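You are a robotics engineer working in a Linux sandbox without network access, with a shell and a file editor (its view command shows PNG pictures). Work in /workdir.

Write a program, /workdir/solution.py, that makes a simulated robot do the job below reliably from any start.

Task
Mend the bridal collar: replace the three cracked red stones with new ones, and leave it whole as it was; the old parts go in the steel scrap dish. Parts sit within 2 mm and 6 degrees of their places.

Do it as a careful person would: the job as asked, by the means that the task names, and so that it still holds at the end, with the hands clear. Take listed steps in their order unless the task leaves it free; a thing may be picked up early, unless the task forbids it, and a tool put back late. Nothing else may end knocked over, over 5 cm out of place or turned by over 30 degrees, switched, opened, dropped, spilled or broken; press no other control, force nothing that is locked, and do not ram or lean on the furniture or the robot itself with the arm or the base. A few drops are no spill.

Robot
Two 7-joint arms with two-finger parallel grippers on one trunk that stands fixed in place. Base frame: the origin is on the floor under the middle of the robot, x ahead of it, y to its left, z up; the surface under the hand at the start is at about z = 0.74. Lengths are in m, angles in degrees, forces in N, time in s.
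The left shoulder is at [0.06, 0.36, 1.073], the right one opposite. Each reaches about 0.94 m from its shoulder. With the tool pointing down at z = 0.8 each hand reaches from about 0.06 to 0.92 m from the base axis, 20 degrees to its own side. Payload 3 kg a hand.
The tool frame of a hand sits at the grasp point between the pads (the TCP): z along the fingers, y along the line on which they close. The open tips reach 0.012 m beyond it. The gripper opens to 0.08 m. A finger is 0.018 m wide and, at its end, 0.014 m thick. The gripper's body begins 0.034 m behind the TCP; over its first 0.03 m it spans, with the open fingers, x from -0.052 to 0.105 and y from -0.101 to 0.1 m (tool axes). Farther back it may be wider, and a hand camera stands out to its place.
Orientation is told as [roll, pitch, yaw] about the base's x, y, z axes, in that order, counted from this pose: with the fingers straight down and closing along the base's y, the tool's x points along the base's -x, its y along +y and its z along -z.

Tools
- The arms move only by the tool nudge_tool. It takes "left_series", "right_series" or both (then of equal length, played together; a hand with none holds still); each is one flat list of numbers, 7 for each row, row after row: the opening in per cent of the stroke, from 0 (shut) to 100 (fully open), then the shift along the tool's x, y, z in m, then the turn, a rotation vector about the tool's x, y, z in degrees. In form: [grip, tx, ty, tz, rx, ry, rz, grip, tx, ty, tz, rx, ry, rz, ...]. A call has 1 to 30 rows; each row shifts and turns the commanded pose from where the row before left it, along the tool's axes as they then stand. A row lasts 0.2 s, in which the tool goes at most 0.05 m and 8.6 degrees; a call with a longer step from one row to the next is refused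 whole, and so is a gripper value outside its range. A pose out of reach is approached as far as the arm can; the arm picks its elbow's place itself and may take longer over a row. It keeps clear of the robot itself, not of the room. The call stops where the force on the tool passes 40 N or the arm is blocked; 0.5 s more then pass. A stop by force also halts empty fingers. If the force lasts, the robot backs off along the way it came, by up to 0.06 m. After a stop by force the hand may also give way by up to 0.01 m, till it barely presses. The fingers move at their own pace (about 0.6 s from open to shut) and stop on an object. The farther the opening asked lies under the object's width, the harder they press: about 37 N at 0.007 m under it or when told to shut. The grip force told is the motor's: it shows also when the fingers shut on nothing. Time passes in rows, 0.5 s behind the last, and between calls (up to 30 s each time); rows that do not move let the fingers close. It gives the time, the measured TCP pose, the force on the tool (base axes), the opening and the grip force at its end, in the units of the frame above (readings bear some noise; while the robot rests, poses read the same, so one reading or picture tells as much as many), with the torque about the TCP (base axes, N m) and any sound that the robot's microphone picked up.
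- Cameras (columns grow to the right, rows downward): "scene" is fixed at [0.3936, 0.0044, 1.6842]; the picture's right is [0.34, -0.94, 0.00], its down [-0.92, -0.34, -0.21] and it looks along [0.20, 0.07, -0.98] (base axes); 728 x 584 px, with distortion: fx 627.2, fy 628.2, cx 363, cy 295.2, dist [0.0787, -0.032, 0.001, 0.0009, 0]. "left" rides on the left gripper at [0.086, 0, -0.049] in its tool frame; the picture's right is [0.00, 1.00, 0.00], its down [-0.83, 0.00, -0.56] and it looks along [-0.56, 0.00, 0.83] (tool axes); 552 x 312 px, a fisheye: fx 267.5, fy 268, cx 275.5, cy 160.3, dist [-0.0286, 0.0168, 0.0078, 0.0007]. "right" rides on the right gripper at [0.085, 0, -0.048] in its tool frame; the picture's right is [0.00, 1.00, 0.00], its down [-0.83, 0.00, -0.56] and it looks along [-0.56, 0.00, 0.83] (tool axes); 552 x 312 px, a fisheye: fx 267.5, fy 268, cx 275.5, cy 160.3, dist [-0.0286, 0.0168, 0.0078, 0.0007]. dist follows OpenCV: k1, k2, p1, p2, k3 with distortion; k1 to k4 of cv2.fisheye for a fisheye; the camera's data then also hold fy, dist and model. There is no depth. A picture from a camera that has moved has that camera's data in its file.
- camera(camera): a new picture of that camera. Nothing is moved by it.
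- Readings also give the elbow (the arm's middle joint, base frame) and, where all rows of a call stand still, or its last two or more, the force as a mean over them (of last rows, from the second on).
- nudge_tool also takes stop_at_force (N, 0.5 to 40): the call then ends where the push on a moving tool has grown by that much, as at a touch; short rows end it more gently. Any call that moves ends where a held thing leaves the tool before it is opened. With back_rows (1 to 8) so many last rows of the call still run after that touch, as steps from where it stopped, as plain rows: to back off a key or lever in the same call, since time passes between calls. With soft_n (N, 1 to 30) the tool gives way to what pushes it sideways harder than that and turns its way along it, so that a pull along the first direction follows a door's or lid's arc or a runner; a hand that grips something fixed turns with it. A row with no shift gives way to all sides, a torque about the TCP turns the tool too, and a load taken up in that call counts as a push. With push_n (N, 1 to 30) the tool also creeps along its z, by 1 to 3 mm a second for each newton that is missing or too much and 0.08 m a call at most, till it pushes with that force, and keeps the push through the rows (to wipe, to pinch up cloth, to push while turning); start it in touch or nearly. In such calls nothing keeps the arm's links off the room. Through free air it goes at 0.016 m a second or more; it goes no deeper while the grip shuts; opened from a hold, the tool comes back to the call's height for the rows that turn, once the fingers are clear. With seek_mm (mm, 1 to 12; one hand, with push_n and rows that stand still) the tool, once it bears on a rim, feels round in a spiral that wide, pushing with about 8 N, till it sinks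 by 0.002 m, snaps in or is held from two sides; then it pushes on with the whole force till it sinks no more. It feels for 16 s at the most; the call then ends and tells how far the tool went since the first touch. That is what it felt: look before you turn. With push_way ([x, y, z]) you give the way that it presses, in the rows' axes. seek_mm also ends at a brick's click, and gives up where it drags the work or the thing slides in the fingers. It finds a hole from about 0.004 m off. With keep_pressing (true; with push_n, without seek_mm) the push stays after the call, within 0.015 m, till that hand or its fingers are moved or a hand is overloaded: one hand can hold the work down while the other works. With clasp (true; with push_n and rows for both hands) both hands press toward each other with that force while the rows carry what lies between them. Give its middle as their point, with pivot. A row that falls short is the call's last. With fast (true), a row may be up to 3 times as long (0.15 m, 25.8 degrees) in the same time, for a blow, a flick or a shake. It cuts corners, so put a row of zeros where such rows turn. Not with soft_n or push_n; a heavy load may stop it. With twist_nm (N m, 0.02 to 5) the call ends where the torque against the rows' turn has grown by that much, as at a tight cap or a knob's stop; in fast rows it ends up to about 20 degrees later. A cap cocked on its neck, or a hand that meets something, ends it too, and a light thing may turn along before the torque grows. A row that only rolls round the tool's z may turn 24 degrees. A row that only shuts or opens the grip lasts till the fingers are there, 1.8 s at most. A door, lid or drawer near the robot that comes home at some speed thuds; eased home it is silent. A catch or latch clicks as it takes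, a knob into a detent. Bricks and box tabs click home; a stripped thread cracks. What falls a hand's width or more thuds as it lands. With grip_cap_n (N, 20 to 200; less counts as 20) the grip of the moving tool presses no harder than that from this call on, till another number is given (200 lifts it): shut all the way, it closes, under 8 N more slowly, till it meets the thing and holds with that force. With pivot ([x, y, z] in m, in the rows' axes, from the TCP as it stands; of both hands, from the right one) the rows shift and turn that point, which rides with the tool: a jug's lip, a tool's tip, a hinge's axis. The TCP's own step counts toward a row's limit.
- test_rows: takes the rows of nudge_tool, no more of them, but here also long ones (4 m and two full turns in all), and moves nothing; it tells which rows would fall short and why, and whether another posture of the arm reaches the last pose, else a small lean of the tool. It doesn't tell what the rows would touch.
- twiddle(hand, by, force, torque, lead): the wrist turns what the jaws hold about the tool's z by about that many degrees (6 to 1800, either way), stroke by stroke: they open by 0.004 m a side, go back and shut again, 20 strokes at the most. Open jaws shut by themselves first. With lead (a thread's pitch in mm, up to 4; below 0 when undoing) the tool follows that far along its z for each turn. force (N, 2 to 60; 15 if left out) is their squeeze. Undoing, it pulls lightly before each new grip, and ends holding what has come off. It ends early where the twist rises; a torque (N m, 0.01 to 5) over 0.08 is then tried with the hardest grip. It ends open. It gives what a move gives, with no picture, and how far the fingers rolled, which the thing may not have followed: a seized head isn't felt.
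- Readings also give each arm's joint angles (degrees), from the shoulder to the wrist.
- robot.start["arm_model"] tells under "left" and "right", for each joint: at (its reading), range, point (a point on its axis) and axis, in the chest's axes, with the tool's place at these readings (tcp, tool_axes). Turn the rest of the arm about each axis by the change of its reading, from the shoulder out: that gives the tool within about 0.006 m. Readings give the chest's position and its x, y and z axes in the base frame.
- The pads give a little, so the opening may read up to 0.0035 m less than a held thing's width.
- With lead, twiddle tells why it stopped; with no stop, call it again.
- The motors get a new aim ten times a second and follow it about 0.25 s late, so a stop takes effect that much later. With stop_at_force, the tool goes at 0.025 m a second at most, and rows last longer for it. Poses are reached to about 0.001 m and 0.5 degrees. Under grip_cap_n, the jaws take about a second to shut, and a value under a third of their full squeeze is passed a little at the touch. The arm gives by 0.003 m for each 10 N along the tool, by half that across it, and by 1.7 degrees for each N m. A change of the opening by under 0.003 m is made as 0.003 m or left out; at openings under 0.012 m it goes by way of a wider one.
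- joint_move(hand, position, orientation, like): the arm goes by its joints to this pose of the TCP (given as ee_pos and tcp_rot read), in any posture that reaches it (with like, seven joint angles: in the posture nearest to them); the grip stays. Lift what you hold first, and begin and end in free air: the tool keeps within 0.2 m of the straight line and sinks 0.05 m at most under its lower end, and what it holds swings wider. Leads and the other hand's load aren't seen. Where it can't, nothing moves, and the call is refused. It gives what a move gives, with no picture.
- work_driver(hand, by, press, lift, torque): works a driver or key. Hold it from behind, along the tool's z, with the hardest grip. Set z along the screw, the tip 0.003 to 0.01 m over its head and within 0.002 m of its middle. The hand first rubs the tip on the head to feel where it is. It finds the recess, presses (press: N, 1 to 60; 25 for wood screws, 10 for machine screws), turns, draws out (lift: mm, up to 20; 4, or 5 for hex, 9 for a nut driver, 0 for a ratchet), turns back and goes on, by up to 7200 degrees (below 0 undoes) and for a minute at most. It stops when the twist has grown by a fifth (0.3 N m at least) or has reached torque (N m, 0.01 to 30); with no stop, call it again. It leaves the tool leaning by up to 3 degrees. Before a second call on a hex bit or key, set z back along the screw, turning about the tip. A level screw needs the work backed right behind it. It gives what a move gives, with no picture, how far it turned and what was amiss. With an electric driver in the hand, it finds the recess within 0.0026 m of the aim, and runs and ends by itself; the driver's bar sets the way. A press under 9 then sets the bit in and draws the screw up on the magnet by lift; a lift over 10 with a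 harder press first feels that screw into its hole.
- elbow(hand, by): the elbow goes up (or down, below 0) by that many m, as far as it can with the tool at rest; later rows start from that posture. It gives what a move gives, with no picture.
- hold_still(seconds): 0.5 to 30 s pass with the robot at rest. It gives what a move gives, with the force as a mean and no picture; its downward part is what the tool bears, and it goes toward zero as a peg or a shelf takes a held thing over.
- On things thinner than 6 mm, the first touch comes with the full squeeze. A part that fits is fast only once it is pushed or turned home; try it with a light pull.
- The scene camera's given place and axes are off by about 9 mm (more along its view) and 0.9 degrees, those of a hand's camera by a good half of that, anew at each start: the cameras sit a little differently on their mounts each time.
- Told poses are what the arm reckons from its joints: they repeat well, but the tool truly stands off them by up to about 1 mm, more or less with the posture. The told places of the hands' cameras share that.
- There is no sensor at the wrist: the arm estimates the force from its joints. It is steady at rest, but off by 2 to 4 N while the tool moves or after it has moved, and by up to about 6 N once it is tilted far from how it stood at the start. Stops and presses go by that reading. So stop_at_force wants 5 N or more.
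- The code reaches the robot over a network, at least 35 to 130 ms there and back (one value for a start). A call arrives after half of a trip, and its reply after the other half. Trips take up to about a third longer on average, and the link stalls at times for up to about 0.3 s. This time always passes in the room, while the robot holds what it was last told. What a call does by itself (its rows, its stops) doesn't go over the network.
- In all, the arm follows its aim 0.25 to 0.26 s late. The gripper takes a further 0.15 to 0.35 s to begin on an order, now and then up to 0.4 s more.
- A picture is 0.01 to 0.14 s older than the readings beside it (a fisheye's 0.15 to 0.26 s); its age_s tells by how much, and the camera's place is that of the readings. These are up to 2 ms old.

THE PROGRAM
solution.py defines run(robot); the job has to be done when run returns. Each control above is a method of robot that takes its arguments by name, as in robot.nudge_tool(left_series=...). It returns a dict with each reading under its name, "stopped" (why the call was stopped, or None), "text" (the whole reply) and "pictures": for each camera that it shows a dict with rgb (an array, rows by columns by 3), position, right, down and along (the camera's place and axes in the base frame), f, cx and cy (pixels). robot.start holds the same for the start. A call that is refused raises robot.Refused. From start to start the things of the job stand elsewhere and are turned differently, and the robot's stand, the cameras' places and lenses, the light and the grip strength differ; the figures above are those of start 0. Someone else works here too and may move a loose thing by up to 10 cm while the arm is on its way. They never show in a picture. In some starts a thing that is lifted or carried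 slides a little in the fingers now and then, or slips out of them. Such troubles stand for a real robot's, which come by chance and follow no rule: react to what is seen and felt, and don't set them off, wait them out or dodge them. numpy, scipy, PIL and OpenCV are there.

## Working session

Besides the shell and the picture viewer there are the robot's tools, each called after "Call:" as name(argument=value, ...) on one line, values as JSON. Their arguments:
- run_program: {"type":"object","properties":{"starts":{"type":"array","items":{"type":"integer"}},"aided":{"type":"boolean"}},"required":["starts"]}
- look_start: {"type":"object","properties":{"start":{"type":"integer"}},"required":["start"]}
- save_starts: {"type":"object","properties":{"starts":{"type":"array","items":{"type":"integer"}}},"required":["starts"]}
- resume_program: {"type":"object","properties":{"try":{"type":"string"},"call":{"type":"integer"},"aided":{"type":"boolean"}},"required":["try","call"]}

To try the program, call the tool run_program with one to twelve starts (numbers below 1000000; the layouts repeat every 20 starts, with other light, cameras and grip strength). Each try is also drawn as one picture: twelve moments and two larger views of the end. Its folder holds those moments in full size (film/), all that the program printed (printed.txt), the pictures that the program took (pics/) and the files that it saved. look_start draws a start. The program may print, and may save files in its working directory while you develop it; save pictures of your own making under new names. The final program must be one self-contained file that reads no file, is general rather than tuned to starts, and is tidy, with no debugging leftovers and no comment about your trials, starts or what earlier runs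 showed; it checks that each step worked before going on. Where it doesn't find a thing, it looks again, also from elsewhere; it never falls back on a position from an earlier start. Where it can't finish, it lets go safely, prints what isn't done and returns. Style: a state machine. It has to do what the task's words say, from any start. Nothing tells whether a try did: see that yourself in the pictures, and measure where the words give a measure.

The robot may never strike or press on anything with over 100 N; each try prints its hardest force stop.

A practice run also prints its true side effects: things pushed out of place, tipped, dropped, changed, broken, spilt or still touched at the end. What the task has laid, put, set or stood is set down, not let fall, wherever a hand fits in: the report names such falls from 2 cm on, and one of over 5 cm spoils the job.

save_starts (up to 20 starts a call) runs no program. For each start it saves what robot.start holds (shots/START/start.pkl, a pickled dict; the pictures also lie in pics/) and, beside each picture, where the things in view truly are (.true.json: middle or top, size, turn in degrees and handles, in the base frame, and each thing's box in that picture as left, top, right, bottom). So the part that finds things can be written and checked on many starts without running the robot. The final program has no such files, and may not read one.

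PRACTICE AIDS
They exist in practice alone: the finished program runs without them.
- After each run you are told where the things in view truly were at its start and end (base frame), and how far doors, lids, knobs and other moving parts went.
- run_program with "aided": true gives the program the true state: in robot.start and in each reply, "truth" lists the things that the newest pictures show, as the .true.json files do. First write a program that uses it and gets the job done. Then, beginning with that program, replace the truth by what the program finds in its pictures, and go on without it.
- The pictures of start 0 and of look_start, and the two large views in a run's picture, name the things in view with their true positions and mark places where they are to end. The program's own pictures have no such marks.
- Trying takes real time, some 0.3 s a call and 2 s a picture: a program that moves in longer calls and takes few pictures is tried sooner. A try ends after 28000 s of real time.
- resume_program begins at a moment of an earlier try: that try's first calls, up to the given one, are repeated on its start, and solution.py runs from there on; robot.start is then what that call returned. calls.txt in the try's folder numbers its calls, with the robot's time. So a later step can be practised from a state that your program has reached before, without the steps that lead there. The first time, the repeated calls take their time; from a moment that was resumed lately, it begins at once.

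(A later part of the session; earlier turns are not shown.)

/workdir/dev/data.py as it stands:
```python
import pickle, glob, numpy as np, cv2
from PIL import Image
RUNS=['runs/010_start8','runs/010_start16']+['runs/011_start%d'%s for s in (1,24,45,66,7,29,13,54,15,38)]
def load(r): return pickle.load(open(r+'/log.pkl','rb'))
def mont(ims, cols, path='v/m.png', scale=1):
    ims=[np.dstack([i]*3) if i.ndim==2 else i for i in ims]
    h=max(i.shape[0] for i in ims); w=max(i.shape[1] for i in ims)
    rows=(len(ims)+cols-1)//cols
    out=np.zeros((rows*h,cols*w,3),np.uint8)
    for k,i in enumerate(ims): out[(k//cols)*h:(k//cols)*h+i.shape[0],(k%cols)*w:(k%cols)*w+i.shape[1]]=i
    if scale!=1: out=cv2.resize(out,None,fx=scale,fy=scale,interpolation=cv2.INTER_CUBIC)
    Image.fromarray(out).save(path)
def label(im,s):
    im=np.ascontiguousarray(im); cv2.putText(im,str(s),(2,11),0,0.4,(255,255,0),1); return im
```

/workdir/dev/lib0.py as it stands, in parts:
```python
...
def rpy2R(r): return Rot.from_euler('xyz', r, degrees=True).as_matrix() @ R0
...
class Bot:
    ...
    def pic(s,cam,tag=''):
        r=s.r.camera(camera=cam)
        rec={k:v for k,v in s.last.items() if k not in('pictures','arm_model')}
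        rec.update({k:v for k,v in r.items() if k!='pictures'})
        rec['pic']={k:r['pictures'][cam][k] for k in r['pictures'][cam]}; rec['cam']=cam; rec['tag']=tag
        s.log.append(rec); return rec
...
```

View /workdir/v/m.png

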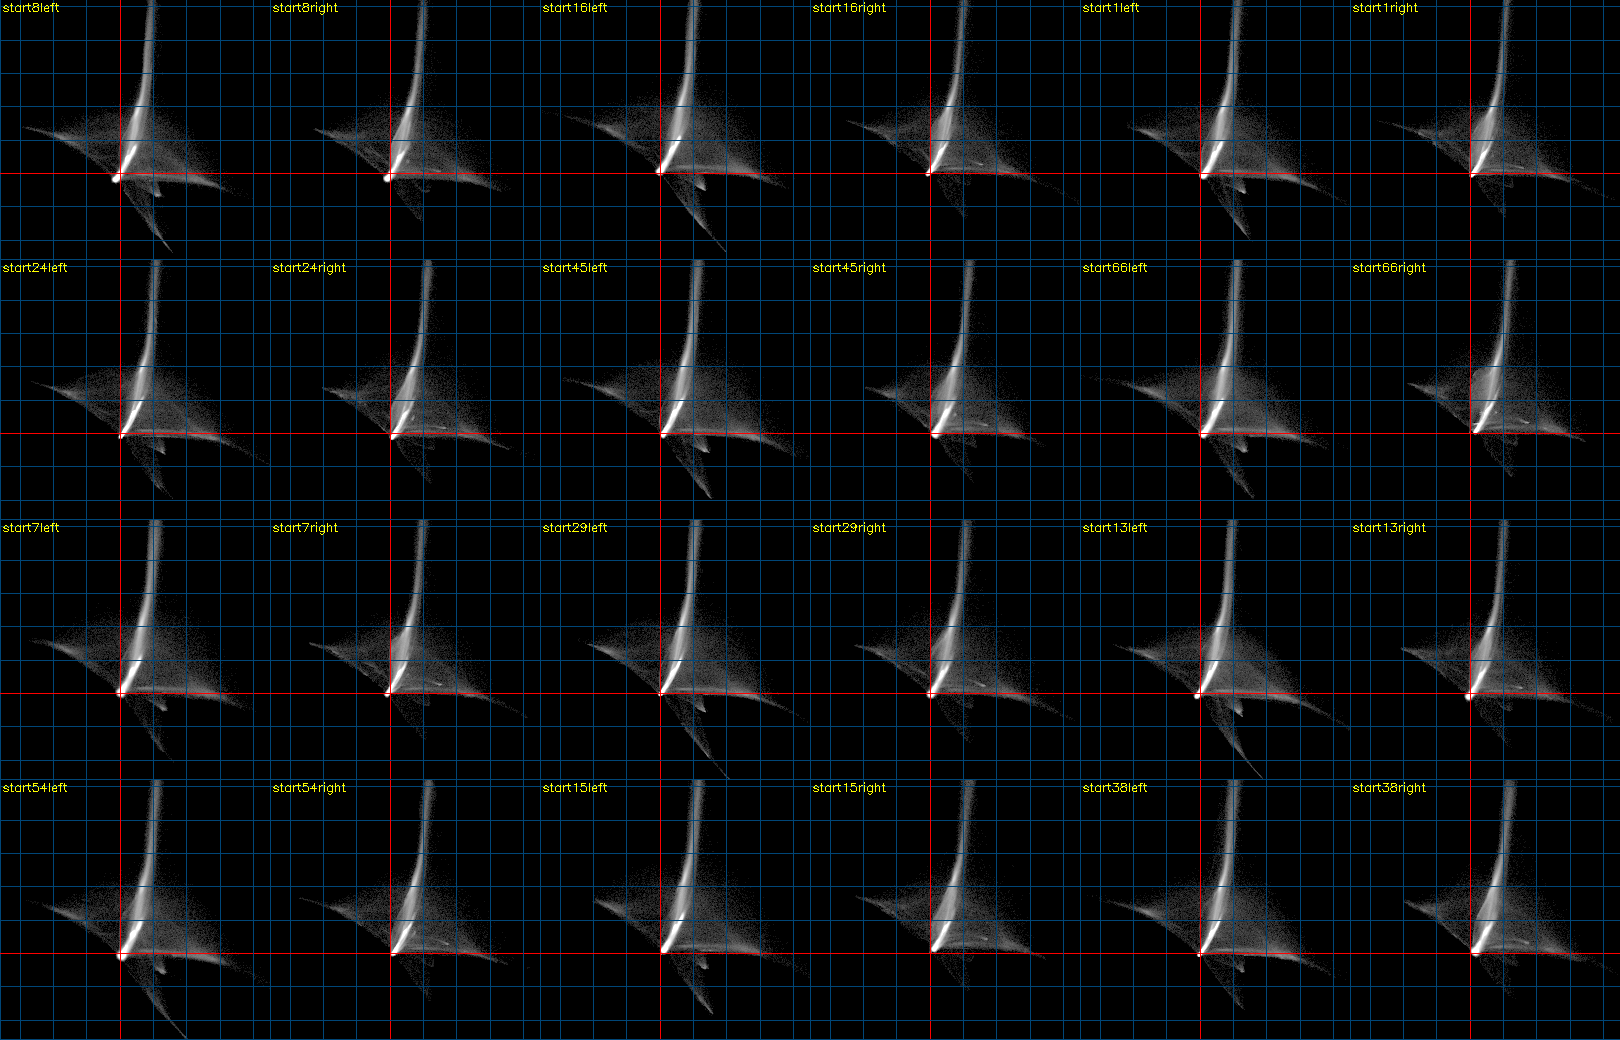

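```bash
cd /workdir; cat > dev/c2.py <<'E'
from data import *
import sys
def feats(rgb):
    im=cv2.GaussianBlur(rgb.astype(np.float32),(0,0),0.6)
    R,G,B=im[...,0],im[...,1],im[...,2]
    red=((R-G)-0.7*(G-B))/(R+12)
    gold=(G-B)/(G+8)
    green=(G-R)/(G+12)
    return red,gold,green
ims=[]
for r,i in [(0,9),(0,13),(0,16),(3,3),(6,20),(9,26),(6,0),(5,42)]:
    x=load(RUNS[r])[i]; rgb=x['pic']['rgb']
    red,gold,green=feats(rgb)
    f=np.dstack([np.clip((red-0.15)/0.3,0,1),np.clip((gold-0.45)/0.25,0,1),np.clip((green-0.1)/0.3,0,1)])
    ims+=[rgb,(f*255).astype(np.uint8)]
mont(ims,4,scale=0.9)
E
python3 dev/c2.py
```

```text
(no output)
```

View /workdir/v/m.png

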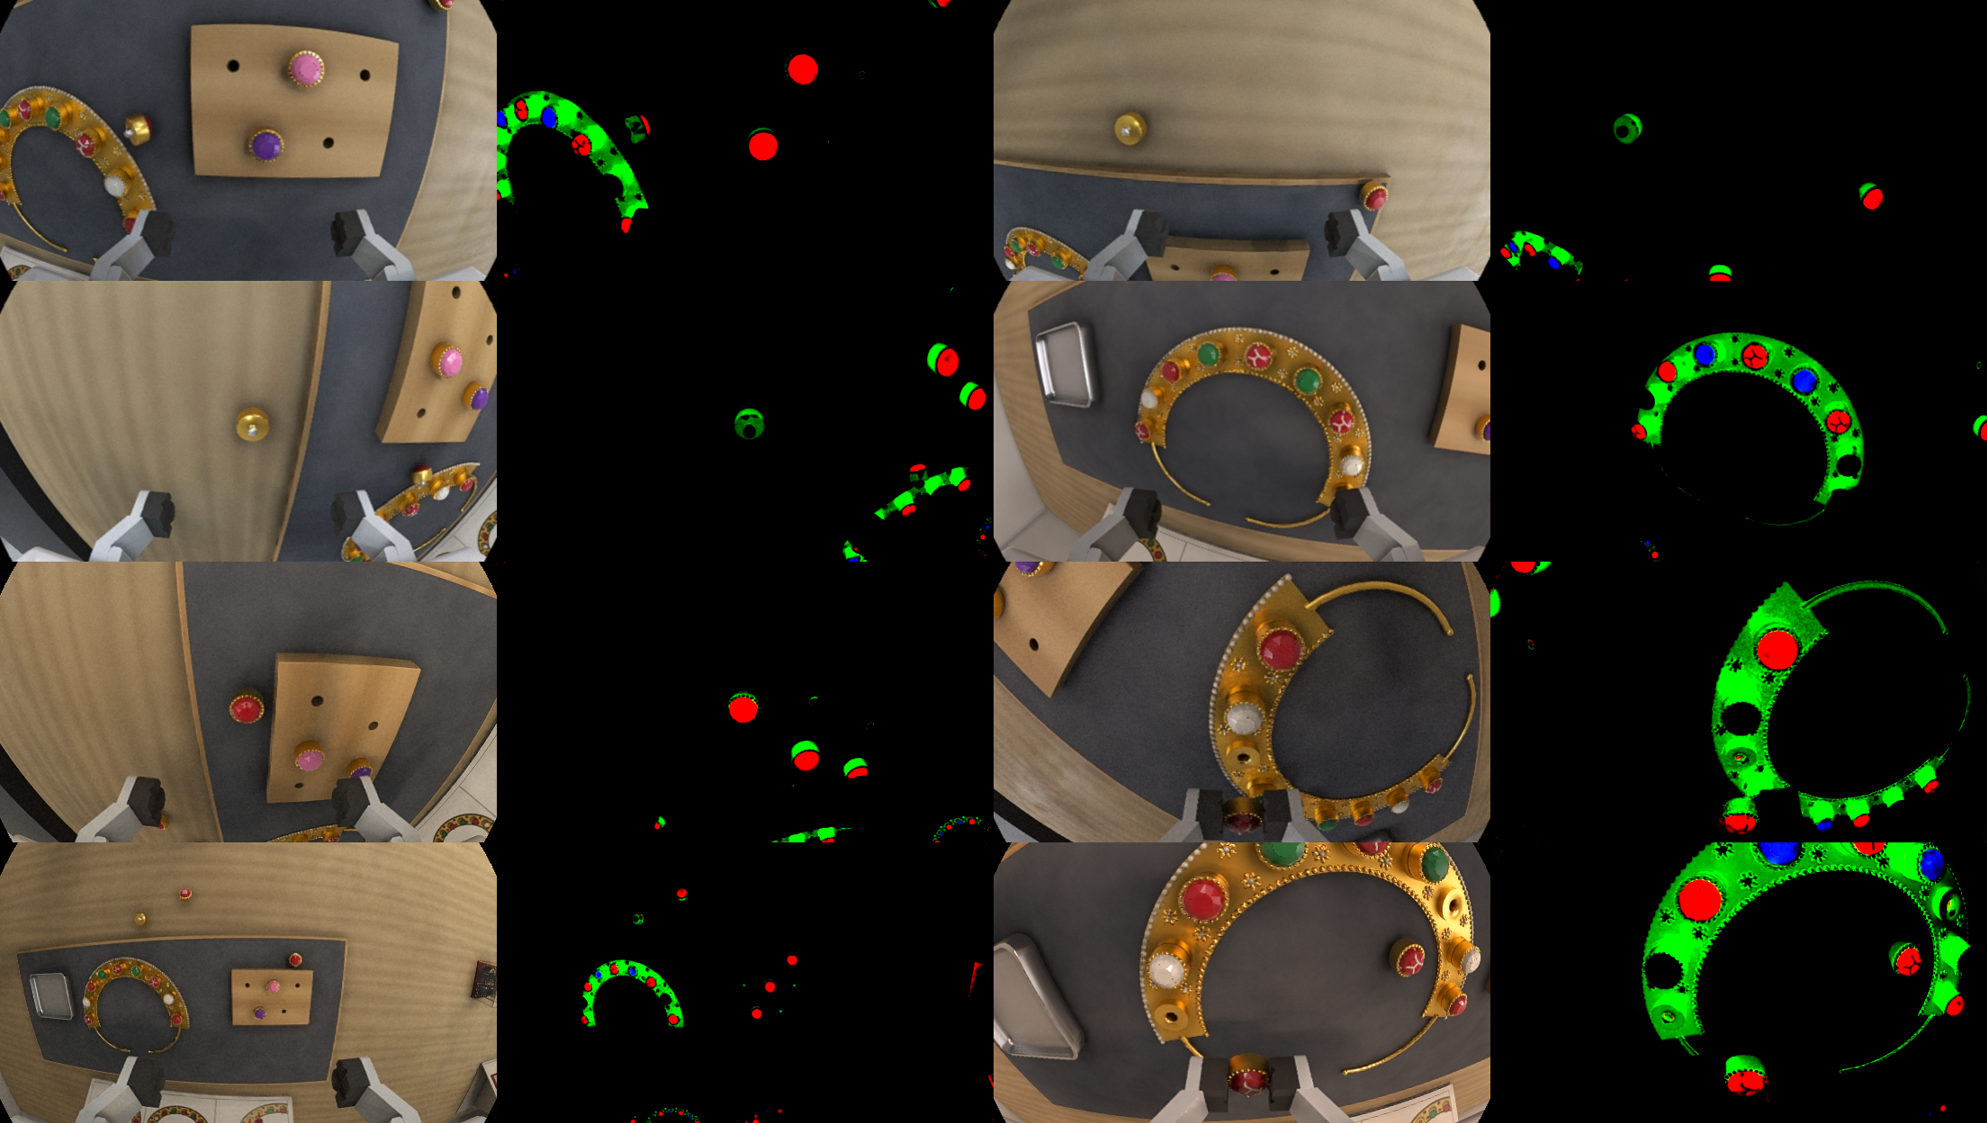

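```bash
cd /workdir; cat > dev/v1.py <<'E'
import numpy as np, cv2
from scipy.spatial.transform import Rotation as Rot
from scipy.optimize import least_squares
def unit(v): return v/np.linalg.norm(v,axis=-1,keepdims=True)
class View:
    def __init__(s,pic,hand):
        s.hand=hand; s.rgb=pic['rgb']
        s.told_at=np.array(pic['position'],float); s.told_axes=np.array([pic['right'],pic['down'],pic['along']],float).T
        s.told_axes=Rot.from_matrix(s.told_axes).as_matrix()
        s.focal=np.array([pic['f'],pic['fy']]); s.mid=np.array([pic['cx'],pic['cy']])
        s.angles=np.linspace(0,1.45,300); t=s.angles
        k=pic['dist']; s.bent=t*(1+k[0]*t**2+k[1]*t**4+k[2]*t**6+k[3]*t**8)
        s.correct(np.zeros(6))
        im=cv2.GaussianBlur(s.rgb.astype(np.float32),(0,0),0.6); R,G,B=im[...,0],im[...,1],im[...,2]
        s.im=im
        s.red=((R-G)-0.7*(G-B))/(R+12); s.gold=(G-B)/(G+8); s.green=(G-R)/(G+12)
    def correct(s,d):
        s.at=s.told_at+s.told_axes@d[:3]; s.axes=s.told_axes@Rot.from_rotvec(d[3:]).as_matrix()
    def pixel(s,P):
        X=(np.asarray(P)-s.at)@s.axes; r=np.hypot(X[...,0],X[...,1])+1e-12
        b=np.interp(np.arctan2(r,X[...,2]),s.angles,s.bent,right=9)
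        return s.mid+s.focal*X[...,:2]*(b/r)[...,None]
    def local(s,px):
        q=(np.asarray(px,float)-s.mid)/s.focal; b=np.hypot(q[...,0],q[...,1])+1e-12; t=np.interp(b,s.bent,s.angles)
        return np.concatenate([q*(np.sin(t)/b)[...,None],np.cos(t)[...,None]],-1)
    def gems(s):
        out=[]; h,w=s.red.shape
        for kind,f,thr in(('R',s.red,0.27),('G',s.green,0.2)):
            big=cv2.resize(f,None,fx=2,fy=2,interpolation=cv2.INTER_LINEAR)
            m=cv2.morphologyEx((big>thr).astype(np.uint8),cv2.MORPH_OPEN,np.ones((3,3),np.uint8))
            m=cv2.morphologyEx(m,cv2.MORPH_CLOSE,cv2.getStructuringElement(cv2.MORPH_ELLIPSE,(7,7)))
            for c in cv2.findContours(m,cv2.RETR_EXTERNAL,cv2.CHAIN_APPROX_SIMPLE)[0]:
                hull=(cv2.convexHull(c)[:,0]-0.5)/2
                if cv2.contourArea(hull.astype(np.float32))<12 or hull.min()<1 or (hull.max(0)>[w-2,h-2]).any(): continue
                rays=s.local(hull); mid=unit(rays.mean(0)); rays=rays/(rays@mid)[:,None]
                nxt=np.roll(rays,-1,0); a=np.cross(rays-mid,nxt-mid)@mid/2
                ray=unit(a@(rays+nxt+mid)/a.sum())
                out.append((kind,ray,np.sqrt(abs(a.sum())/np.pi),hull))
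        return out
E
cat > dev/t1.py <<'E'
from data import *
from v1 import *
import pickle
PAT='RWRGRGRWR'
def slots(c,rad=0.0885,pitch=np.radians(21.6)):
    a=c[2]+(np.arange(9)-4)*pitch; return np.stack([c[0]+rad*np.cos(a),c[1]+rad*np.sin(a)],1)
# slot geometry from truth
allp=[];D=[]
for r in RUNS:
    L=load(r); tr=[t for x in L[:9] for t in x['truth']]
    col=[t for t in tr if t['name']=='bridal collar'][0]
    P=sorted({tuple(t['centre']) for t in tr if t['foot_top_z' if 'foot_top_z' in t else 'name']==[0.751,0.768] and t['tilt']==0 and t['yaw']==col['yaw']})
    P=np.array(P); ya=np.radians(col['yaw']-90)
    cc=np.array(col['centre'][:2])-0.0205*np.array([np.cos(ya),np.sin(ya)])
    ang=(np.arctan2(P[:,1]-cc[1],P[:,0]-cc[0])-ya+np.pi)%(2*np.pi)-np.pi; P=P[np.argsort(ang)]
    s=least_squares(lambda p:(slots(p[:3],p[3],p[4])-P[:,:2]).ravel()*1000,[*cc,ya,0.0885,0.377])
    print(r,len(P),s.x[3].round(5),np.degrees(s.x[4]).round(2),np.abs(s.fun).max().round(2), (np.degrees(s.x[2]-ya)).round(1))
    D.append((r,P))
pickle.dump(D,open('dev/truthslots.pkl','wb'))
E
python3 dev/t1.py
```

```text
runs/010_start8 9 0.08762 22.07 0.52 0.4
runs/010_start16 9 0.08828 21.94 0.42 -0.3
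runs/011_start1 9 0.08784 22.05 0.51 0.2
runs/011_start24 9 0.08782 22.06 0.35 0.3
runs/011_start45 9 0.08789 22.04 0.38 -0.5
runs/011_start66 9 0.08776 22.03 0.49 0.3
runs/011_start7 9 0.08781 22.09 0.47 0.2
runs/011_start29 9 0.08787 22.03 0.42 -0.1
runs/011_start13 9 0.08789 22.04 0.38 -0.5
runs/011_start54 9 0.08821 21.96 0.48 -0.0
runs/011_start15 9 0.08803 21.99 0.51 -0.3
runs/011_start38 9 0.08769 22.08 0.51 0.3
```

```bash
cd /workdir; cat > dev/t2.py <<'E'
from data import *
from v1 import *
import pickle
PAT='RWRGRGRWR'
def slots(c):
    a=c[2]+(np.arange(9)-4)*np.radians(22); return np.stack([c[0]+0.088*np.cos(a),c[1]+0.088*np.sin(a),np.full(9,0.768)],1)
TS=dict(pickle.load(open('dev/truthslots.pkl','rb')))
KN=np.radians([0,20,35,50,65,80])
S=[]
for r in RUNS:
    L=load(r); P=TS[r]
    c=least_squares(lambda p:(slots(p)-P)[:,:2].ravel(),[0.7,0,np.pi]).x
    for h in('left','right'):
        obs=[]
        for i,x in enumerate(L):
            if x['cam']==h and x['tag'] in('cal',):
                v=View(x['pic'],h)
                if h=='right':
                    T=np.array([t['centre'] for t in x['truth'] if t['name']=='green stone'])
                G=v.gems()
                for kind,ray,size,hull in G:
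                    w=v.axes@ray
                    if w[2]>-0.2: continue
                    q=v.at+w*(0.765-v.at[2])/w[2]; d=np.linalg.norm(slots(c)-q,axis=1); k=d.argmin()
                    if d[k]<0.02 and PAT[k]==kind and 0.004<size*np.linalg.norm(q-v.at)<0.009 and hull[:,1].max()<236: obs.append((i,k,ray,size,v.told_at,v.told_axes))
        S.append((r,h,c,obs))
pickle.dump(S,open('dev/obs.pkl','wb'))
E
python3 dev/t2.py
cat > dev/t3.py <<'E'
from data import *
from v1 import *
import pickle
def slots(c):
    a=c[2]+(np.arange(9)-4)*np.radians(22); return np.stack([c[0]+0.088*np.cos(a),c[1]+0.088*np.sin(a),np.full(9,0.768)],1)
S=pickle.load(open('dev/obs.pkl','rb'))
KN=np.radians([0,20,35,50,65,80])
def setup(obs):
    vi=np.unique([o[0] for o in obs],return_inverse=True)[1]
    return vi,np.array([o[1] for o in obs]),np.array([o[2] for o in obs]),np.array([o[3] for o in obs]),np.array([o[4] for o in obs]),np.array([o[5] for o in obs])
def res(p,A,heff,so=0.0004):
    vi,k,ray,size,at,ax=A; off=p[9:].reshape(-1,3)
    C=at+ax@p[:3]+off[vi]; w=np.einsum('nij,nj->ni',ax@Rot.from_rotvec(p[3:6]).as_matrix(),ray)
    th=np.arccos(-w[:,2]); Q=slots(p[6:9])[k]; Q[:,2]-=np.interp(th,KN,heff)
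    d=Q-C; dist=np.linalg.norm(d,axis=1); e=d-w*(d*w).sum(1)[:,None]
    u=unit(np.cross(w,[0,0,1.])); t=np.cross(u,w)
    e=np.stack([(e*u).sum(1),(e*t).sum(1)],1)
    return e,th,dist,np.concatenate([(e/(0.0001+0.001*dist)[:,None]).ravel(),p[:3]/0.005,p[3:6]/0.009,off.ravel()/so])
heff=np.array([0.004,0.004,0.0038,0.0033,0.003,0.0028])
for it in range(4):
    E=[];TH=[];SZ=[];out=[]
    for r,h,c,obs in S:
        A=setup(obs); p=np.r_[np.zeros(6),c,np.zeros(3*(A[0].max()+1))]
        s=least_squares(lambda p:res(p,A,heff)[3],p,loss='soft_l1',f_scale=1.5,x_scale=0.001)
        e,th,dist,_=res(s.x,A,heff); E.append(e);TH.append(th);SZ.append(A[3]*dist)
        out.append(f"{r[9:]:8s}{h[0]} n{len(e)} dp{(s.x[:3]*1000).round(1)} dr{np.degrees(s.x[3:6]).round(2)} colerr{((slots(s.x[6:9])-slots(c))[4,:2]*1000).round(1)} rms{(np.sqrt((e**2).mean(0))*1000).round(2)} off{(s.x[9:].reshape(-1,3).std(0)*1000).round(2)}")
    E=np.vstack(E);TH=np.concatenate(TH);SZ=np.concatenate(SZ)
    for j,kn in enumerate(KN):
        m=np.abs(TH-kn)<0.14
        if m.sum()>5:
            de=np.median(E[m,1])
            if it==3: print(np.degrees(kn).round(),m.sum(),(de*1000).round(2),(np.percentile(SZ[m],[2,16,50,84,98])*1000).round(2))
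            if j>0: heff[j]+=de/np.sin(kn)
    heff[0]=heff[1]; print(heff*1000)
print('\n'.join(out))
E
python3 dev/t3.py
```

```text
[4.14949425 4.14949425 3.81218707 3.27416359 3.02907855 2.8       ]
[4.24161137 4.24161137 3.81926611 3.2613656  3.0343284  2.8       ]
[4.29008395 4.29008395 3.82405209 3.25376248 3.03043469 2.8       ]
0.0 33 0.0 [6.33 6.62 7.13 7.31 7.44]
20.0 206 0.01 [5.72 6.5  7.05 7.27 7.35]
35.0 243 0.0 [5.36 5.99 6.49 6.77 6.94]
50.0 368 -0.0 [4.91 5.6  6.04 6.41 6.67]
65.0 99 -0.01 [4.17 5.04 5.53 5.76 5.98]
[4.3172473  4.3172473  3.83178774 3.25190788 3.02386836 2.8       ]
start8  l n47 dp[ -1.7  -0.5 -12.1] dr[-0.4  -0.31 -0.26] colerr[-0.9 -0.5] rms[0.14 0.15] off[0.2  0.2  0.13]
start8  r n40 dp[1.3 6.2 5.3] dr[0.35 0.24 0.1 ] colerr[0.8 0.9] rms[0.21 0.33] off[0.2  0.45 0.28]
start16 l n41 dp[-2.3  1.1 -5.9] dr[-0.1   0.51 -0.01] colerr[-0.5  1.1] rms[0.14 0.17] off[0.35 0.55 0.24]
start16 r n37 dp[-3.1  3.3 -6.5] dr[ 0.04 -0.19 -0.33] colerr[ 1.5 -2.3] rms[0.26 0.27] off[0.18 0.43 0.3 ]
start1  l n46 dp[-3.3  0.4 -3.4] dr[-0.15  0.17 -0.35] colerr[1.1 0.3] rms[0.12 0.14] off[0.14 0.33 0.12]
start1  r n30 dp[ 1.7  7.4 -5.9] dr[ 0.28  0.38 -0.25] colerr[-0.2  0.1] rms[0.12 0.11] off[0.29 0.33 0.21]
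start24 l n45 dp[-1.3  3.8 -3.2] dr[-0.05 -0.38 -0.09] colerr[-0.9  0.4] rms[0.13 0.13] off[0.22 0.18 0.18]
start24 r n38 dp[ 1.7 -0.8  6.1] dr[ 0.08 -0.11  0.9 ] colerr[ 0.8 -0.3] rms[0.3  0.21] off[0.16 0.29 0.36]
start45 l n45 dp[-0.5  1.7 -3.8] dr[-0.    0.36  0.01] colerr[-0.9  0.9] rms[0.13 0.19] off[0.19 0.57 0.34]
start45 r n39 dp[3.  5.  1.5] dr[-0.   -0.05  0.47] colerr[ 0.1 -0.7] rms[0.21 0.29] off[0.49 0.47 0.59]
start66 l n45 dp[-3.2  1.2 -1. ] dr[0.1  0.38 0.07] colerr[-0.1 -0. ] rms[0.15 0.15] off[0.18 0.22 0.19]
start66 r n39 dp[-2.3  4.   3. ] dr[-0.02  0.14  0.49] colerr[0.1 0.4] rms[0.16 0.15] off[0.19 0.4  0.16]
start7  l n45 dp[-0.3  0.4 -3.2] dr[ 0.19  0.08 -0.1 ] colerr[0.5 0.5] rms[0.12 0.12] off[0.32 0.52 0.18]
start7  r n38 dp[-1.9  0.4  0.9] dr[0.06 0.02 0.09] colerr[-1.8 -0.1] rms[0.19 0.18] off[0.36 0.53 0.31]
start29 l n45 dp[-0.9  2.5  0.3] dr[ 0.73 -0.04  0.38] colerr[-1.7 -0.2] rms[0.14 0.17] off[0.81 0.17 0.25]
start29 r n37 dp[-1.3  3.4 -1.3] dr[-0.04  0.04 -0.14] colerr[ 0.9 -0.8] rms[0.15 0.14] off[0.15 0.16 0.23]
start13 l n46 dp[ 1.7  0.3 -5.9] dr[-0.35  0.17 -0.22] colerr[0.6 0.2] rms[0.13 0.18] off[0.16 0.41 0.23]
start13 r n38 dp[-1.3 -1.9 -4.2] dr[ 0.12 -0.14 -0.17] colerr[-0.7 -0.3] rms[0.26 0.21] off[0.21 0.32 0.28]
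start54 l n41 dp[-1.3 -2.2 -1.1] dr[ 0.21  0.34 -0.28] colerr[ 0.1 -0.4] rms[0.13 0.15] off[0.13 0.2  0.27]
start54 r n21 dp[ 1.2 -3.4 -1. ] dr[ 0.46 -0.06 -0.04] colerr[ 8.1 -7.6] rms[0.17 0.17] off[0.1  0.25 0.18]
start15 l n46 dp[-2.7  2.3 -1.7] dr[ 0.31 -0.01  0.08] colerr[0.5 1.8] rms[0.15 0.15] off[0.19 0.19 0.26]
start15 r n35 dp[ 1.4 -4.  -5.3] dr[ 0.37  0.55 -0.44] colerr[-0.6 -0.6] rms[0.13 0.23] off[0.29 0.45 0.23]
start38 l n44 dp[-0.7 -3.1 -3.6] dr[ 0.14  0.11 -0.15] colerr[-0.8  1.6] rms[0.1  0.16] off[0.44 0.38 0.27]
start38 r n37 dp[-5.5 -0.4 13.1] dr[0.51 0.2  0.2 ] colerr[ 0.9 -1.4] rms[0.18 0.18] off[0.16 0.28 0.34]
```

```bash
cd /workdir; cat >> dev/t3.py <<'E'
CAL={}
for r,h,c,obs in S:
    A=setup(obs); p=np.r_[np.zeros(6),c,np.zeros(3*(A[0].max()+1))]
    CAL[r,h]=least_squares(lambda p:res(p,A,heff)[3],p,loss='soft_l1',f_scale=1.5,x_scale=0.001).x[:6]
pickle.dump(CAL,open('dev/cal.pkl','wb'))
E
python3 dev/t3.py >/dev/null
cat > dev/t4.py <<'E'
from data import *
from v1 import *
from lib0 import rpy2R
CAL=pickle.load(open('dev/cal.pkl','rb'))
ims=[]
for r in RUNS:
    L=load(r)
    for h in('left','right'):
        x=[x for x in L if x['cam']==h and x['tag']=='shut'][0]
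        v=View(x['pic'],h); v.correct(CAL[r,h])
        p=np.array(x[h+'_ee_pos']); R=rpy2R(x[h+'_tcp_rot'])
        yy,zz=np.meshgrid(np.arange(-130,130)*0.00013,0.02-np.arange(200)*0.00013)
        P=np.stack([np.full_like(yy,0.009),yy,zz],-1)@R.T+p
        m=v.pixel(P).astype(np.float32); I=cv2.remap(v.rgb,m,None,cv2.INTER_CUBIC)
        I=np.clip(I*1.4,0,255).astype(np.uint8)
        for y in(-0.014,0,0.014): I[::3,int(round(y/0.00013+130))]=(0,255,255)
        I[int(round((0.02-0.0123)/0.00013)),::3]=(0,255,255)
        ims.append(label(I,r[9:]+h[0]))
mont(ims,6)
E
python3 dev/t4.py
```

```text
(no output)
```

View /workdir/v/m.png

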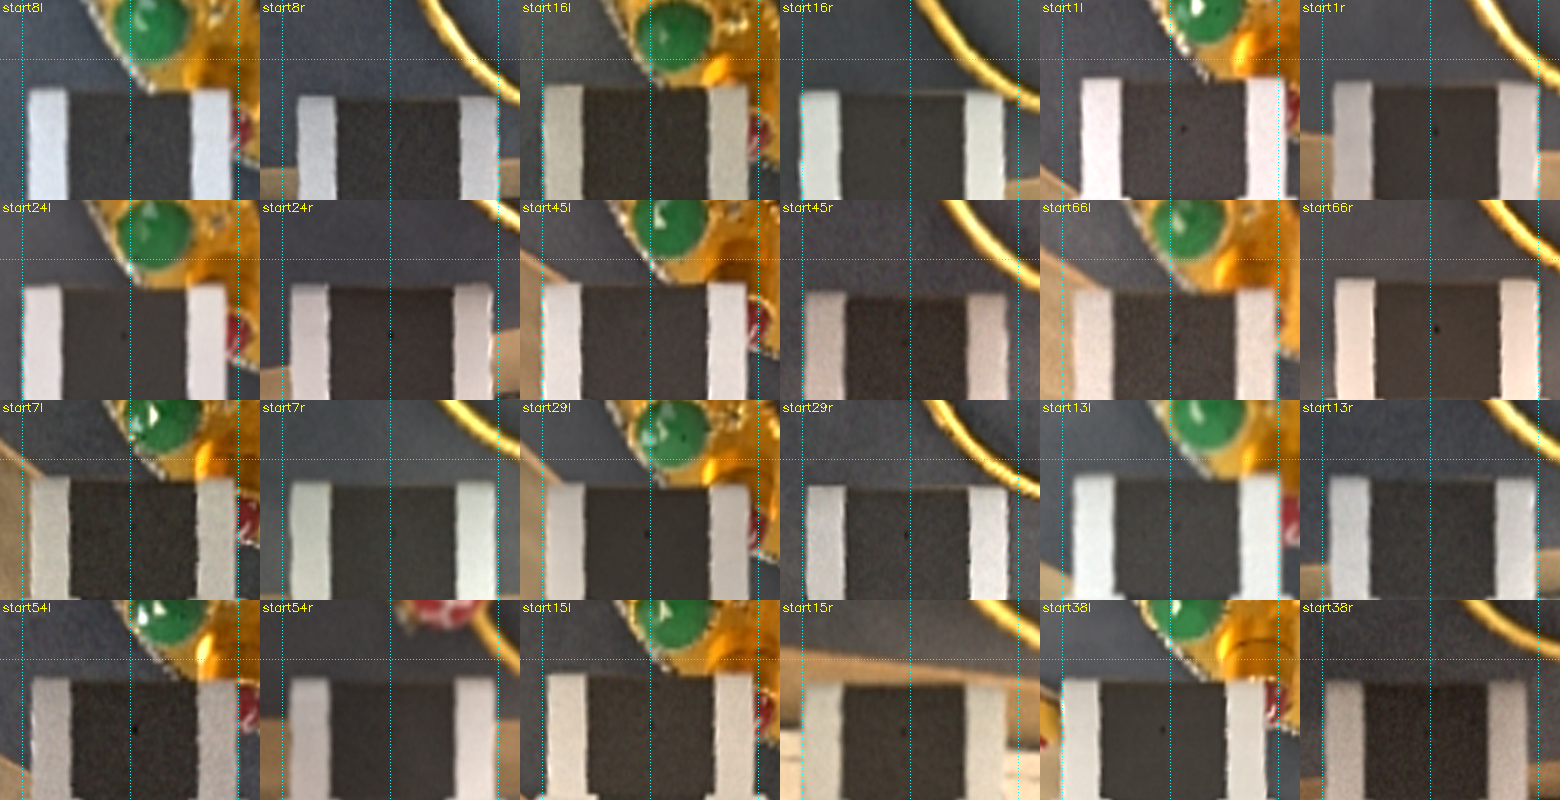

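```bash
cd /workdir; cat > dev/t5.py <<'E'
from data import *
from v1 import *
from lib0 import rpy2R
CAL=pickle.load(open('dev/cal.pkl','rb'))
out=[];ims=[]
def warp(v,x,h,ys,zs,X=0.009):
    p=np.array(x[h+'_ee_pos']); R=rpy2R(x[h+'_tcp_rot'])
    yy,zz=np.meshgrid(ys,zs); P=np.stack([np.full_like(yy,X),yy,zz],-1)@R.T+p
    return cv2.remap(v.im,v.pixel(P).astype(np.float32),None,cv2.INTER_LINEAR)
for r in RUNS:
    L=load(r)
    for h in('left','right'):
        x=[x for x in L if x['cam']==h and x['tag']=='shut'][0]
        v=View(x['pic'],h); row=[]
        for d in (np.zeros(6),CAL[r,h]):
            v.correct(d); ys=np.arange(-280,281)*0.0001; zs=0.025-np.arange(400)*0.0001
            I=warp(v,x,h,ys,zs)[...,2]; J=np.log(I+5)
            best=None
            T=np.zeros((80,300),np.float32); T[40:,18:68]=1; T[40:,232:282]=1
            res=cv2.matchTemplate(J,cv2.GaussianBlur(T,(0,0),3),cv2.TM_CCOEFF_NORMED); j,i=np.unravel_index(res.argmax(),res.shape)
            row+=[ys[i+150]*1000,zs[j+40]*1000,res.max()]
        out.append(row)
    x=L[0]; v=View(x['pic'],'left'); v.correct(CAL[r,'left'])
    ims.append(np.clip(warp(v,x,'left',np.arange(-400,400)*0.0002,0.025-np.arange(200)*0.0002)*1.4,0,255).astype(np.uint8))
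    for y in(-0.04,0.04): ims[-1][::3,int(y/0.0002+400)]=(0,255,255)
    ims[-1][int((0.025-0.012)/0.0002),::3]=(0,255,255)
out=np.array(out); print(out.round(1).T); print(out.mean(0).round(2),out.std(0).round(2))
mont(ims[:8],2)
E
python3 dev/t5.py
```

```text
[[ 1.5 -0.8  0.7  2.2  4.5 -1.9  1.  -0.8 -0.9 -3.3  3.3  3.5  0.3  2.3
   0.8  0.8 -1.4  1.7  1.1 -0.7  2.7 -2.9 -0.2  5.3]
 [10.  12.3  9.7 14.2  9.1 19.9 12.8  4.9  9.7 13.3  7.1 13.5  8.4  9.3
   7.5 13.4 10.9  8.9  3.8  5.3 10.5  6.   4.2  1.7]
 [ 0.6  0.7  0.6  0.9  0.7  0.8  0.7  0.8  0.7  0.8  0.7  0.8  0.7  0.8
   0.6  0.9  0.7  0.9  0.7  0.9  0.7  0.7  0.7  0.7]
 [-0.2  1.  -0.7 -1.   1.7  0.7 -0.9  0.2 -0.8 -0.6  0.6  0.9  0.3  0.4
  -0.5 -0.4  0.7  0.4  0.5  0.4  0.  -0.8 -0.9 -0.5]
 [ 5.5  7.2  6.1  7.9  7.1  9.   6.7  8.6  6.2  7.5  5.5  9.5  7.2  9.2
   6.   8.5  7.7  9.8  6.7  9.8  7.7  9.   6.7  9. ]
 [ 0.7  0.8  0.7  0.9  0.7  0.8  0.7  0.9  0.7  0.8  0.7  0.9  0.7  0.9
   0.6  0.9  0.7  0.9  0.7  0.9  0.7  0.7  0.7  0.8]]
[0.78 9.43 0.73 0.02 7.67 0.77] [2.15 3.99 0.1  0.72 1.32 0.1 ]
```

View /workdir/v/m.png

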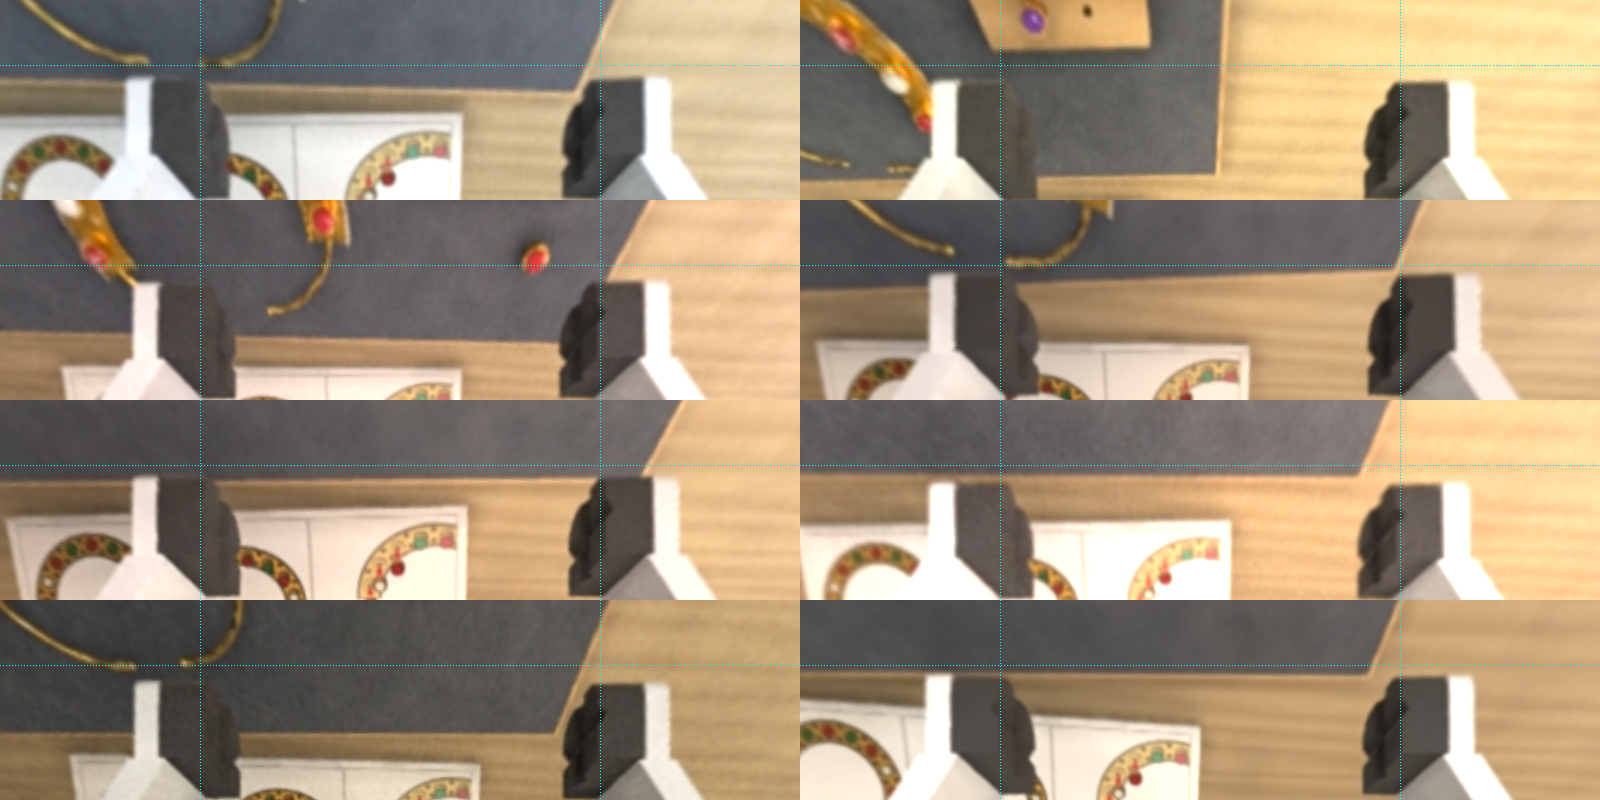

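```bash
cd /workdir; cat > dev/v2.py <<'E'
from v1 import *
UP=np.array([0,0,1.])
def disc(d): return cv2.getStructuringElement(cv2.MORPH_ELLIPSE,(d,d))
def ramp(x,a,b): return np.clip((x-a)/(b-a),0,1)
def across(a):
    u=unit(np.cross(a,UP if abs(a[2])<0.9 else [1.,0,0])); return u,np.cross(a,u)
def circle(n):
    t=np.arange(n)*2*np.pi/n; return np.stack([np.cos(t),np.sin(t)],1)
def sample(v,P):
    m=v.pixel(P).astype(np.float32)
    seen=(cv2.GaussianBlur(v.im.max(2),(0,0),2)>6).astype(np.float32)
    F=cv2.remap(np.dstack([v.red,v.gold,seen]),m,None,cv2.INTER_LINEAR)
    return F[...,0],F[...,1],F[...,2]>0.99
def stone_maps(red,gold,seen,step):
    red=ramp(cv2.morphologyEx(red,cv2.MORPH_CLOSE,disc(int(0.0012/step)*2+1)),0.12,0.42)
    both=np.maximum(gold,0.7*red-0.1); both=cv2.morphologyEx(both,cv2.MORPH_CLOSE,disc(int(0.0012/step)*2+1))
    soft=np.where(seen,cv2.GaussianBlur(both,(0,0),0.001/step),1).astype(np.float32)
    k=disc(int(0.012/step)*2+1); ground=cv2.dilate(np.where(seen,cv2.erode(soft,k),-1).astype(np.float32),k)
    room=np.maximum(0.55-ground,0.1)
    body=np.maximum(ramp((both-ground)/room,0.2,0.75),red)
    return red,body,ramp(ground,0.52,0.42)*seen
# (radius, height) about the middle of the collet
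SHAPE=np.array([[0.0074,0.0042],[0.004,0.0085],[0.0086,-0.004],[0.0086,0.004],[0.0024,-0.004],[0.0024,-0.008]])
WAYS=circle(24).astype(np.float32); RIM=circle(20)
class Patch:
    STEP=0.0005; HALF=32
    def __init__(s,v,mid):
        s.at=v.at; s.dist=np.linalg.norm(mid-v.at); w=(mid-v.at)/s.dist; s.axes=np.array([*across(w),w]).T
        g=np.arange(-2*s.HALF,2*s.HALF)*s.STEP; q=np.stack(np.meshgrid(g,g),-1)
        P=mid+q@s.axes[:,:2].T
        red,gold,seen=sample(v,P); inner=np.s_[s.HALF:-s.HALF,s.HALF:-s.HALF]
        s.rgb=cv2.remap(v.rgb,v.pixel(P).astype(np.float32),None,cv2.INTER_CUBIC)[inner]
        s.red,s.body,s.trust=[m[inner].ravel() for m in stone_maps(red,gold,seen,s.STEP)]; s.seen=seen[inner].ravel()
        s.reach=WAYS@q[inner].reshape(-1,2).T.astype(np.float32)
    def paint(s,c,a,edge,shape=SHAPE):
        P=c+shape[:,1,None,None]*a+shape[:,0,None,None]*(RIM@np.array(across(a)))
        X=(P-s.at)@s.axes; q=X[...,:2]*s.dist/X[...,2:]
        h=(q.reshape(3,-1,2)@WAYS.T).max(1).astype(np.float32)
        gem,collet,peg=ramp((s.reach-h[:,:,None]).max(1),edge,-edge)
        if (s.at-c)@a>0.004: return gem,np.maximum(gem,collet)
        return gem*(1-collet),np.maximum(gem,collet)*(1-peg*((s.at-c)@a<-0.004))
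    def misfit(s,c,a,edge,shape=SHAPE):
        red,body=s.paint(c,a,edge,shape)
        return np.r_[(red-s.red)*s.seen,0.7*(body-s.body)*s.trust]
def refine(ps,c,a,edge,n,shape=SHAPE):
    for _ in range(n):
        B=np.array(across(a))
        f=lambda d:np.concatenate([p.misfit(c+d[:3],unit(a+d[3:]@B*120),edge,shape) for p in ps])
        r=f(np.zeros(5)); J=np.array([(f(d)-r)/2e-4 for d in np.eye(5)*2e-4]); H=J@J.T
        d=-np.linalg.solve(H+np.eye(5)*(1e-3*np.trace(H)+1),J@r); d*=min(1,0.003/np.abs(d).max())
        c,a=c+d[:3],unit(a+d[3:]@B*120)
    return sum((p.misfit(c,a,edge,shape)**2).sum() for p in ps),c,a
def fit_stone(views,mid,shape=SHAPE):
    ps=[Patch(v,mid) for v in views]
    c=refine(ps,mid,UP,0.003,2)[1]; mid=c
    axes=[UP,-UP]+[np.r_[np.sin(t)*w,np.cos(t)] for t in np.radians([40,90,135]) for w in circle(6)]
    tries=sorted((refine(ps,mid,a,0.0015,2,shape) for a in axes),key=lambda t:t[0])[:3]
    cost,c,a=min((refine(ps,c,a,0.0008,8,shape) for _,c,a in tries),key=lambda t:t[0])
    return cost/len(ps)/900,c,a,ps
E
cat > dev/t6.py <<'E'
from data import *
from v2 import *
import time,sys
CAL=pickle.load(open('dev/cal.pkl','rb'))
ims=[];rng=np.random.default_rng(0);keep=[]
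for r in RUNS:
    L=load(r)
    for i,x in enumerate(L):
        if x['tag']!='stone0': continue
        vs=[View(y['pic'],'left') for y in L[i:i+3]]
        for v in vs: v.correct(CAL[r,'left'])
        aim=vs[0].told_at-[-0.03,0.07,0.115]
        T=min((t for t in x['truth'] if t['name']=='red stone'),key=lambda t:np.linalg.norm(t['centre']-aim)); q=np.array(T['centre'])
        t0=time.time(); cost,c,a,ps=fit_stone(vs,q+rng.normal(0,0.0015,3)); dt=time.time()-t0
        print(r[9:],i,T['tilt'],T['yaw'],'fit tilt %.1f az %.0f'%(np.degrees(np.arccos(a[2])),np.degrees(np.arctan2(a[1],a[0]))),((c-q)*1000).round(1),'z %.4f cost %.2f t %.1f'%(c[2],cost,dt))
        keep.append((r,i,T,c,a))
        row=[]
        for p in ps:
            R,B=p.paint(c,a,0.0003); I=cv2.resize(p.rgb,None,fx=2,fy=2,interpolation=cv2.INTER_CUBIC)
            F=cv2.resize((np.dstack([p.red,p.body*(1-p.red),1-p.trust]).reshape(64,64,3)*200).astype(np.uint8),None,fx=2,fy=2)
            for M in(R,B):
                cs=cv2.findContours((cv2.resize(M.reshape(64,64),None,fx=2,fy=2)>0.5).astype(np.uint8),cv2.RETR_LIST,cv2.CHAIN_APPROX_NONE)[0]
                cv2.drawContours(F,cs,-1,(255,255,255),1)
            row.append(np.vstack([I,F]))
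        ims.append(label(np.hstack(row),f'{r[14:]} {i} t{T["tilt"]}'))
pickle.dump(keep,open('dev/stones.pkl','wb'))
mont(ims[:20],5)
E
python3 dev/t6.py
```

```text
start8 9 138 37.0 fit tilt 139.2 az 102 [-0.1 -0.5 -0.2] z 0.7578 cost 0.11 t 0.3
start8 13 180 34.0 fit tilt 176.8 az -114 [-0.9 -0.4  0.8] z 0.7488 cost 0.05 t 0.3
start8 17 0 29.0 fit tilt 4.7 az 120 [-0.4 -0.7  0.8] z 0.7578 cost 0.06 t 0.3
start16 9 180 -121.0 fit tilt 179.0 az 5 [0.1 0.3 0.8] z 0.7578 cost 0.06 t 0.3
start16 13 0 -44.0 fit tilt 5.4 az 135 [0.1 1.  0.8] z 0.7578 cost 0.06 t 0.3
start16 17 0 36.0 fit tilt 3.8 az 165 [0.2 0.9 0.4] z 0.7574 cost 0.06 t 0.3
start1 9 180 -103.0 fit tilt 170.7 az -106 [0.8 0.  0.1] z 0.7571 cost 0.07 t 0.3
start1 13 180 -103.0 fit tilt 175.7 az -78 [ 0.3 -0.   1.2] z 0.7582 cost 0.06 t 0.3
start1 17 0 177.0 fit tilt 3.2 az 138 [0.8 0.6 0.8] z 0.7488 cost 0.05 t 0.3
start24 9 30 135.0 fit tilt 28.7 az 169 [-1.4  0.   1. ] z 0.7490 cost 0.03 t 0.3
start24 13 0 119.0 fit tilt 6.2 az 164 [-0.2  0.1  1.3] z 0.7583 cost 0.04 t 0.3
start24 17 40 34.0 fit tilt 38.2 az 91 [-0.9  0.9  0.5] z 0.7495 cost 0.05 t 0.3
start45 9 39 73.0 fit tilt 33.7 az 174 [-1.   0.9  0.3] z 0.7493 cost 0.10 t 0.3
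start45 13 0 -29.0 fit tilt 6.9 az 148 [-0.6  0.9  0.7] z 0.7577 cost 0.12 t 0.3
start45 17 0 91.0 fit tilt 4.6 az 173 [-0.6  1.4  0.9] z 0.7579 cost 0.06 t 0.3
start66 9 180 53.0 fit tilt 179.3 az -6 [ 0.1 -0.   1.1] z 0.7491 cost 0.06 t 0.3
start66 13 0 85.0 fit tilt 8.5 az 166 [1.  0.  1.5] z 0.7585 cost 0.06 t 0.3
start66 17 0 154.0 fit tilt 7.7 az 155 [ 0.6 -0.3  0.9] z 0.7489 cost 0.07 t 0.3
start7 9 180 98.0 fit tilt 179.2 az 25 [1.2 0.9 0.7] z 0.7487 cost 0.06 t 0.3
start7 13 29 -148.0 fit tilt 27.4 az 161 [1.3 0.8 0.1] z 0.7481 cost 0.05 t 0.3
start7 17 0 -16.0 fit tilt 7.1 az 160 [0.9 0.8 1.2] z 0.7582 cost 0.04 t 0.3
start29 9 0 48.0 fit tilt 5.9 az 169 [-1.  -0.3  0.6] z 0.7486 cost 0.07 t 0.3
start29 13 180 167.0 fit tilt 179.3 az 156 [-1.2 -1.2  0.8] z 0.7578 cost 0.05 t 0.3
start29 17 0 -45.0 fit tilt 6.8 az 152 [-1.4 -0.7  1.1] z 0.7581 cost 0.05 t 0.3
start13 9 0 -174.0 fit tilt 6.7 az 162 [1.  0.5 1.2] z 0.7582 cost 0.05 t 0.3
start13 13 0 -36.0 fit tilt 5.4 az 158 [1.9 0.3 0.7] z 0.7577 cost 0.06 t 0.3
start13 17 0 80.0 fit tilt 6.0 az 124 [0.8 0.6 0.9] z 0.7579 cost 0.05 t 0.3
start54 9 0 42.0 fit tilt 8.1 az 170 [ 1.2 -0.6  1.1] z 0.7581 cost 0.05 t 0.3
start54 13 39 117.0 fit tilt 34.2 az 176 [ 0.4 -0.3  0.1] z 0.7491 cost 0.08 t 0.3
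start54 17 0 -13.0 fit tilt 6.4 az 161 [ 0.8 -0.7  1.1] z 0.7581 cost 0.04 t 0.3
start15 9 180 139.0 fit tilt 177.5 az -66 [0.6 1.7 1.8] z 0.7498 cost 0.09 t 0.3
start15 13 0 -103.0 fit tilt 5.3 az 149 [0.8 2.2 1. ] z 0.7580 cost 0.05 t 0.3
start15 17 40 29.0 fit tilt 37.8 az 94 [0.5 1.8 0.5] z 0.7495 cost 0.07 t 0.3
start38 9 30 172.0 fit tilt 27.1 az 93 [-0.8  0.7  0.3] z 0.7483 cost 0.04 t 0.3
start38 13 39 169.0 fit tilt 33.2 az 178 [-0.9  1.1  0.3] z 0.7493 cost 0.08 t 0.3
start38 17 0 -63.0 fit tilt 4.3 az 126 [-0.9  1.1  1.2] z 0.7492 cost 0.04 t 0.3
```

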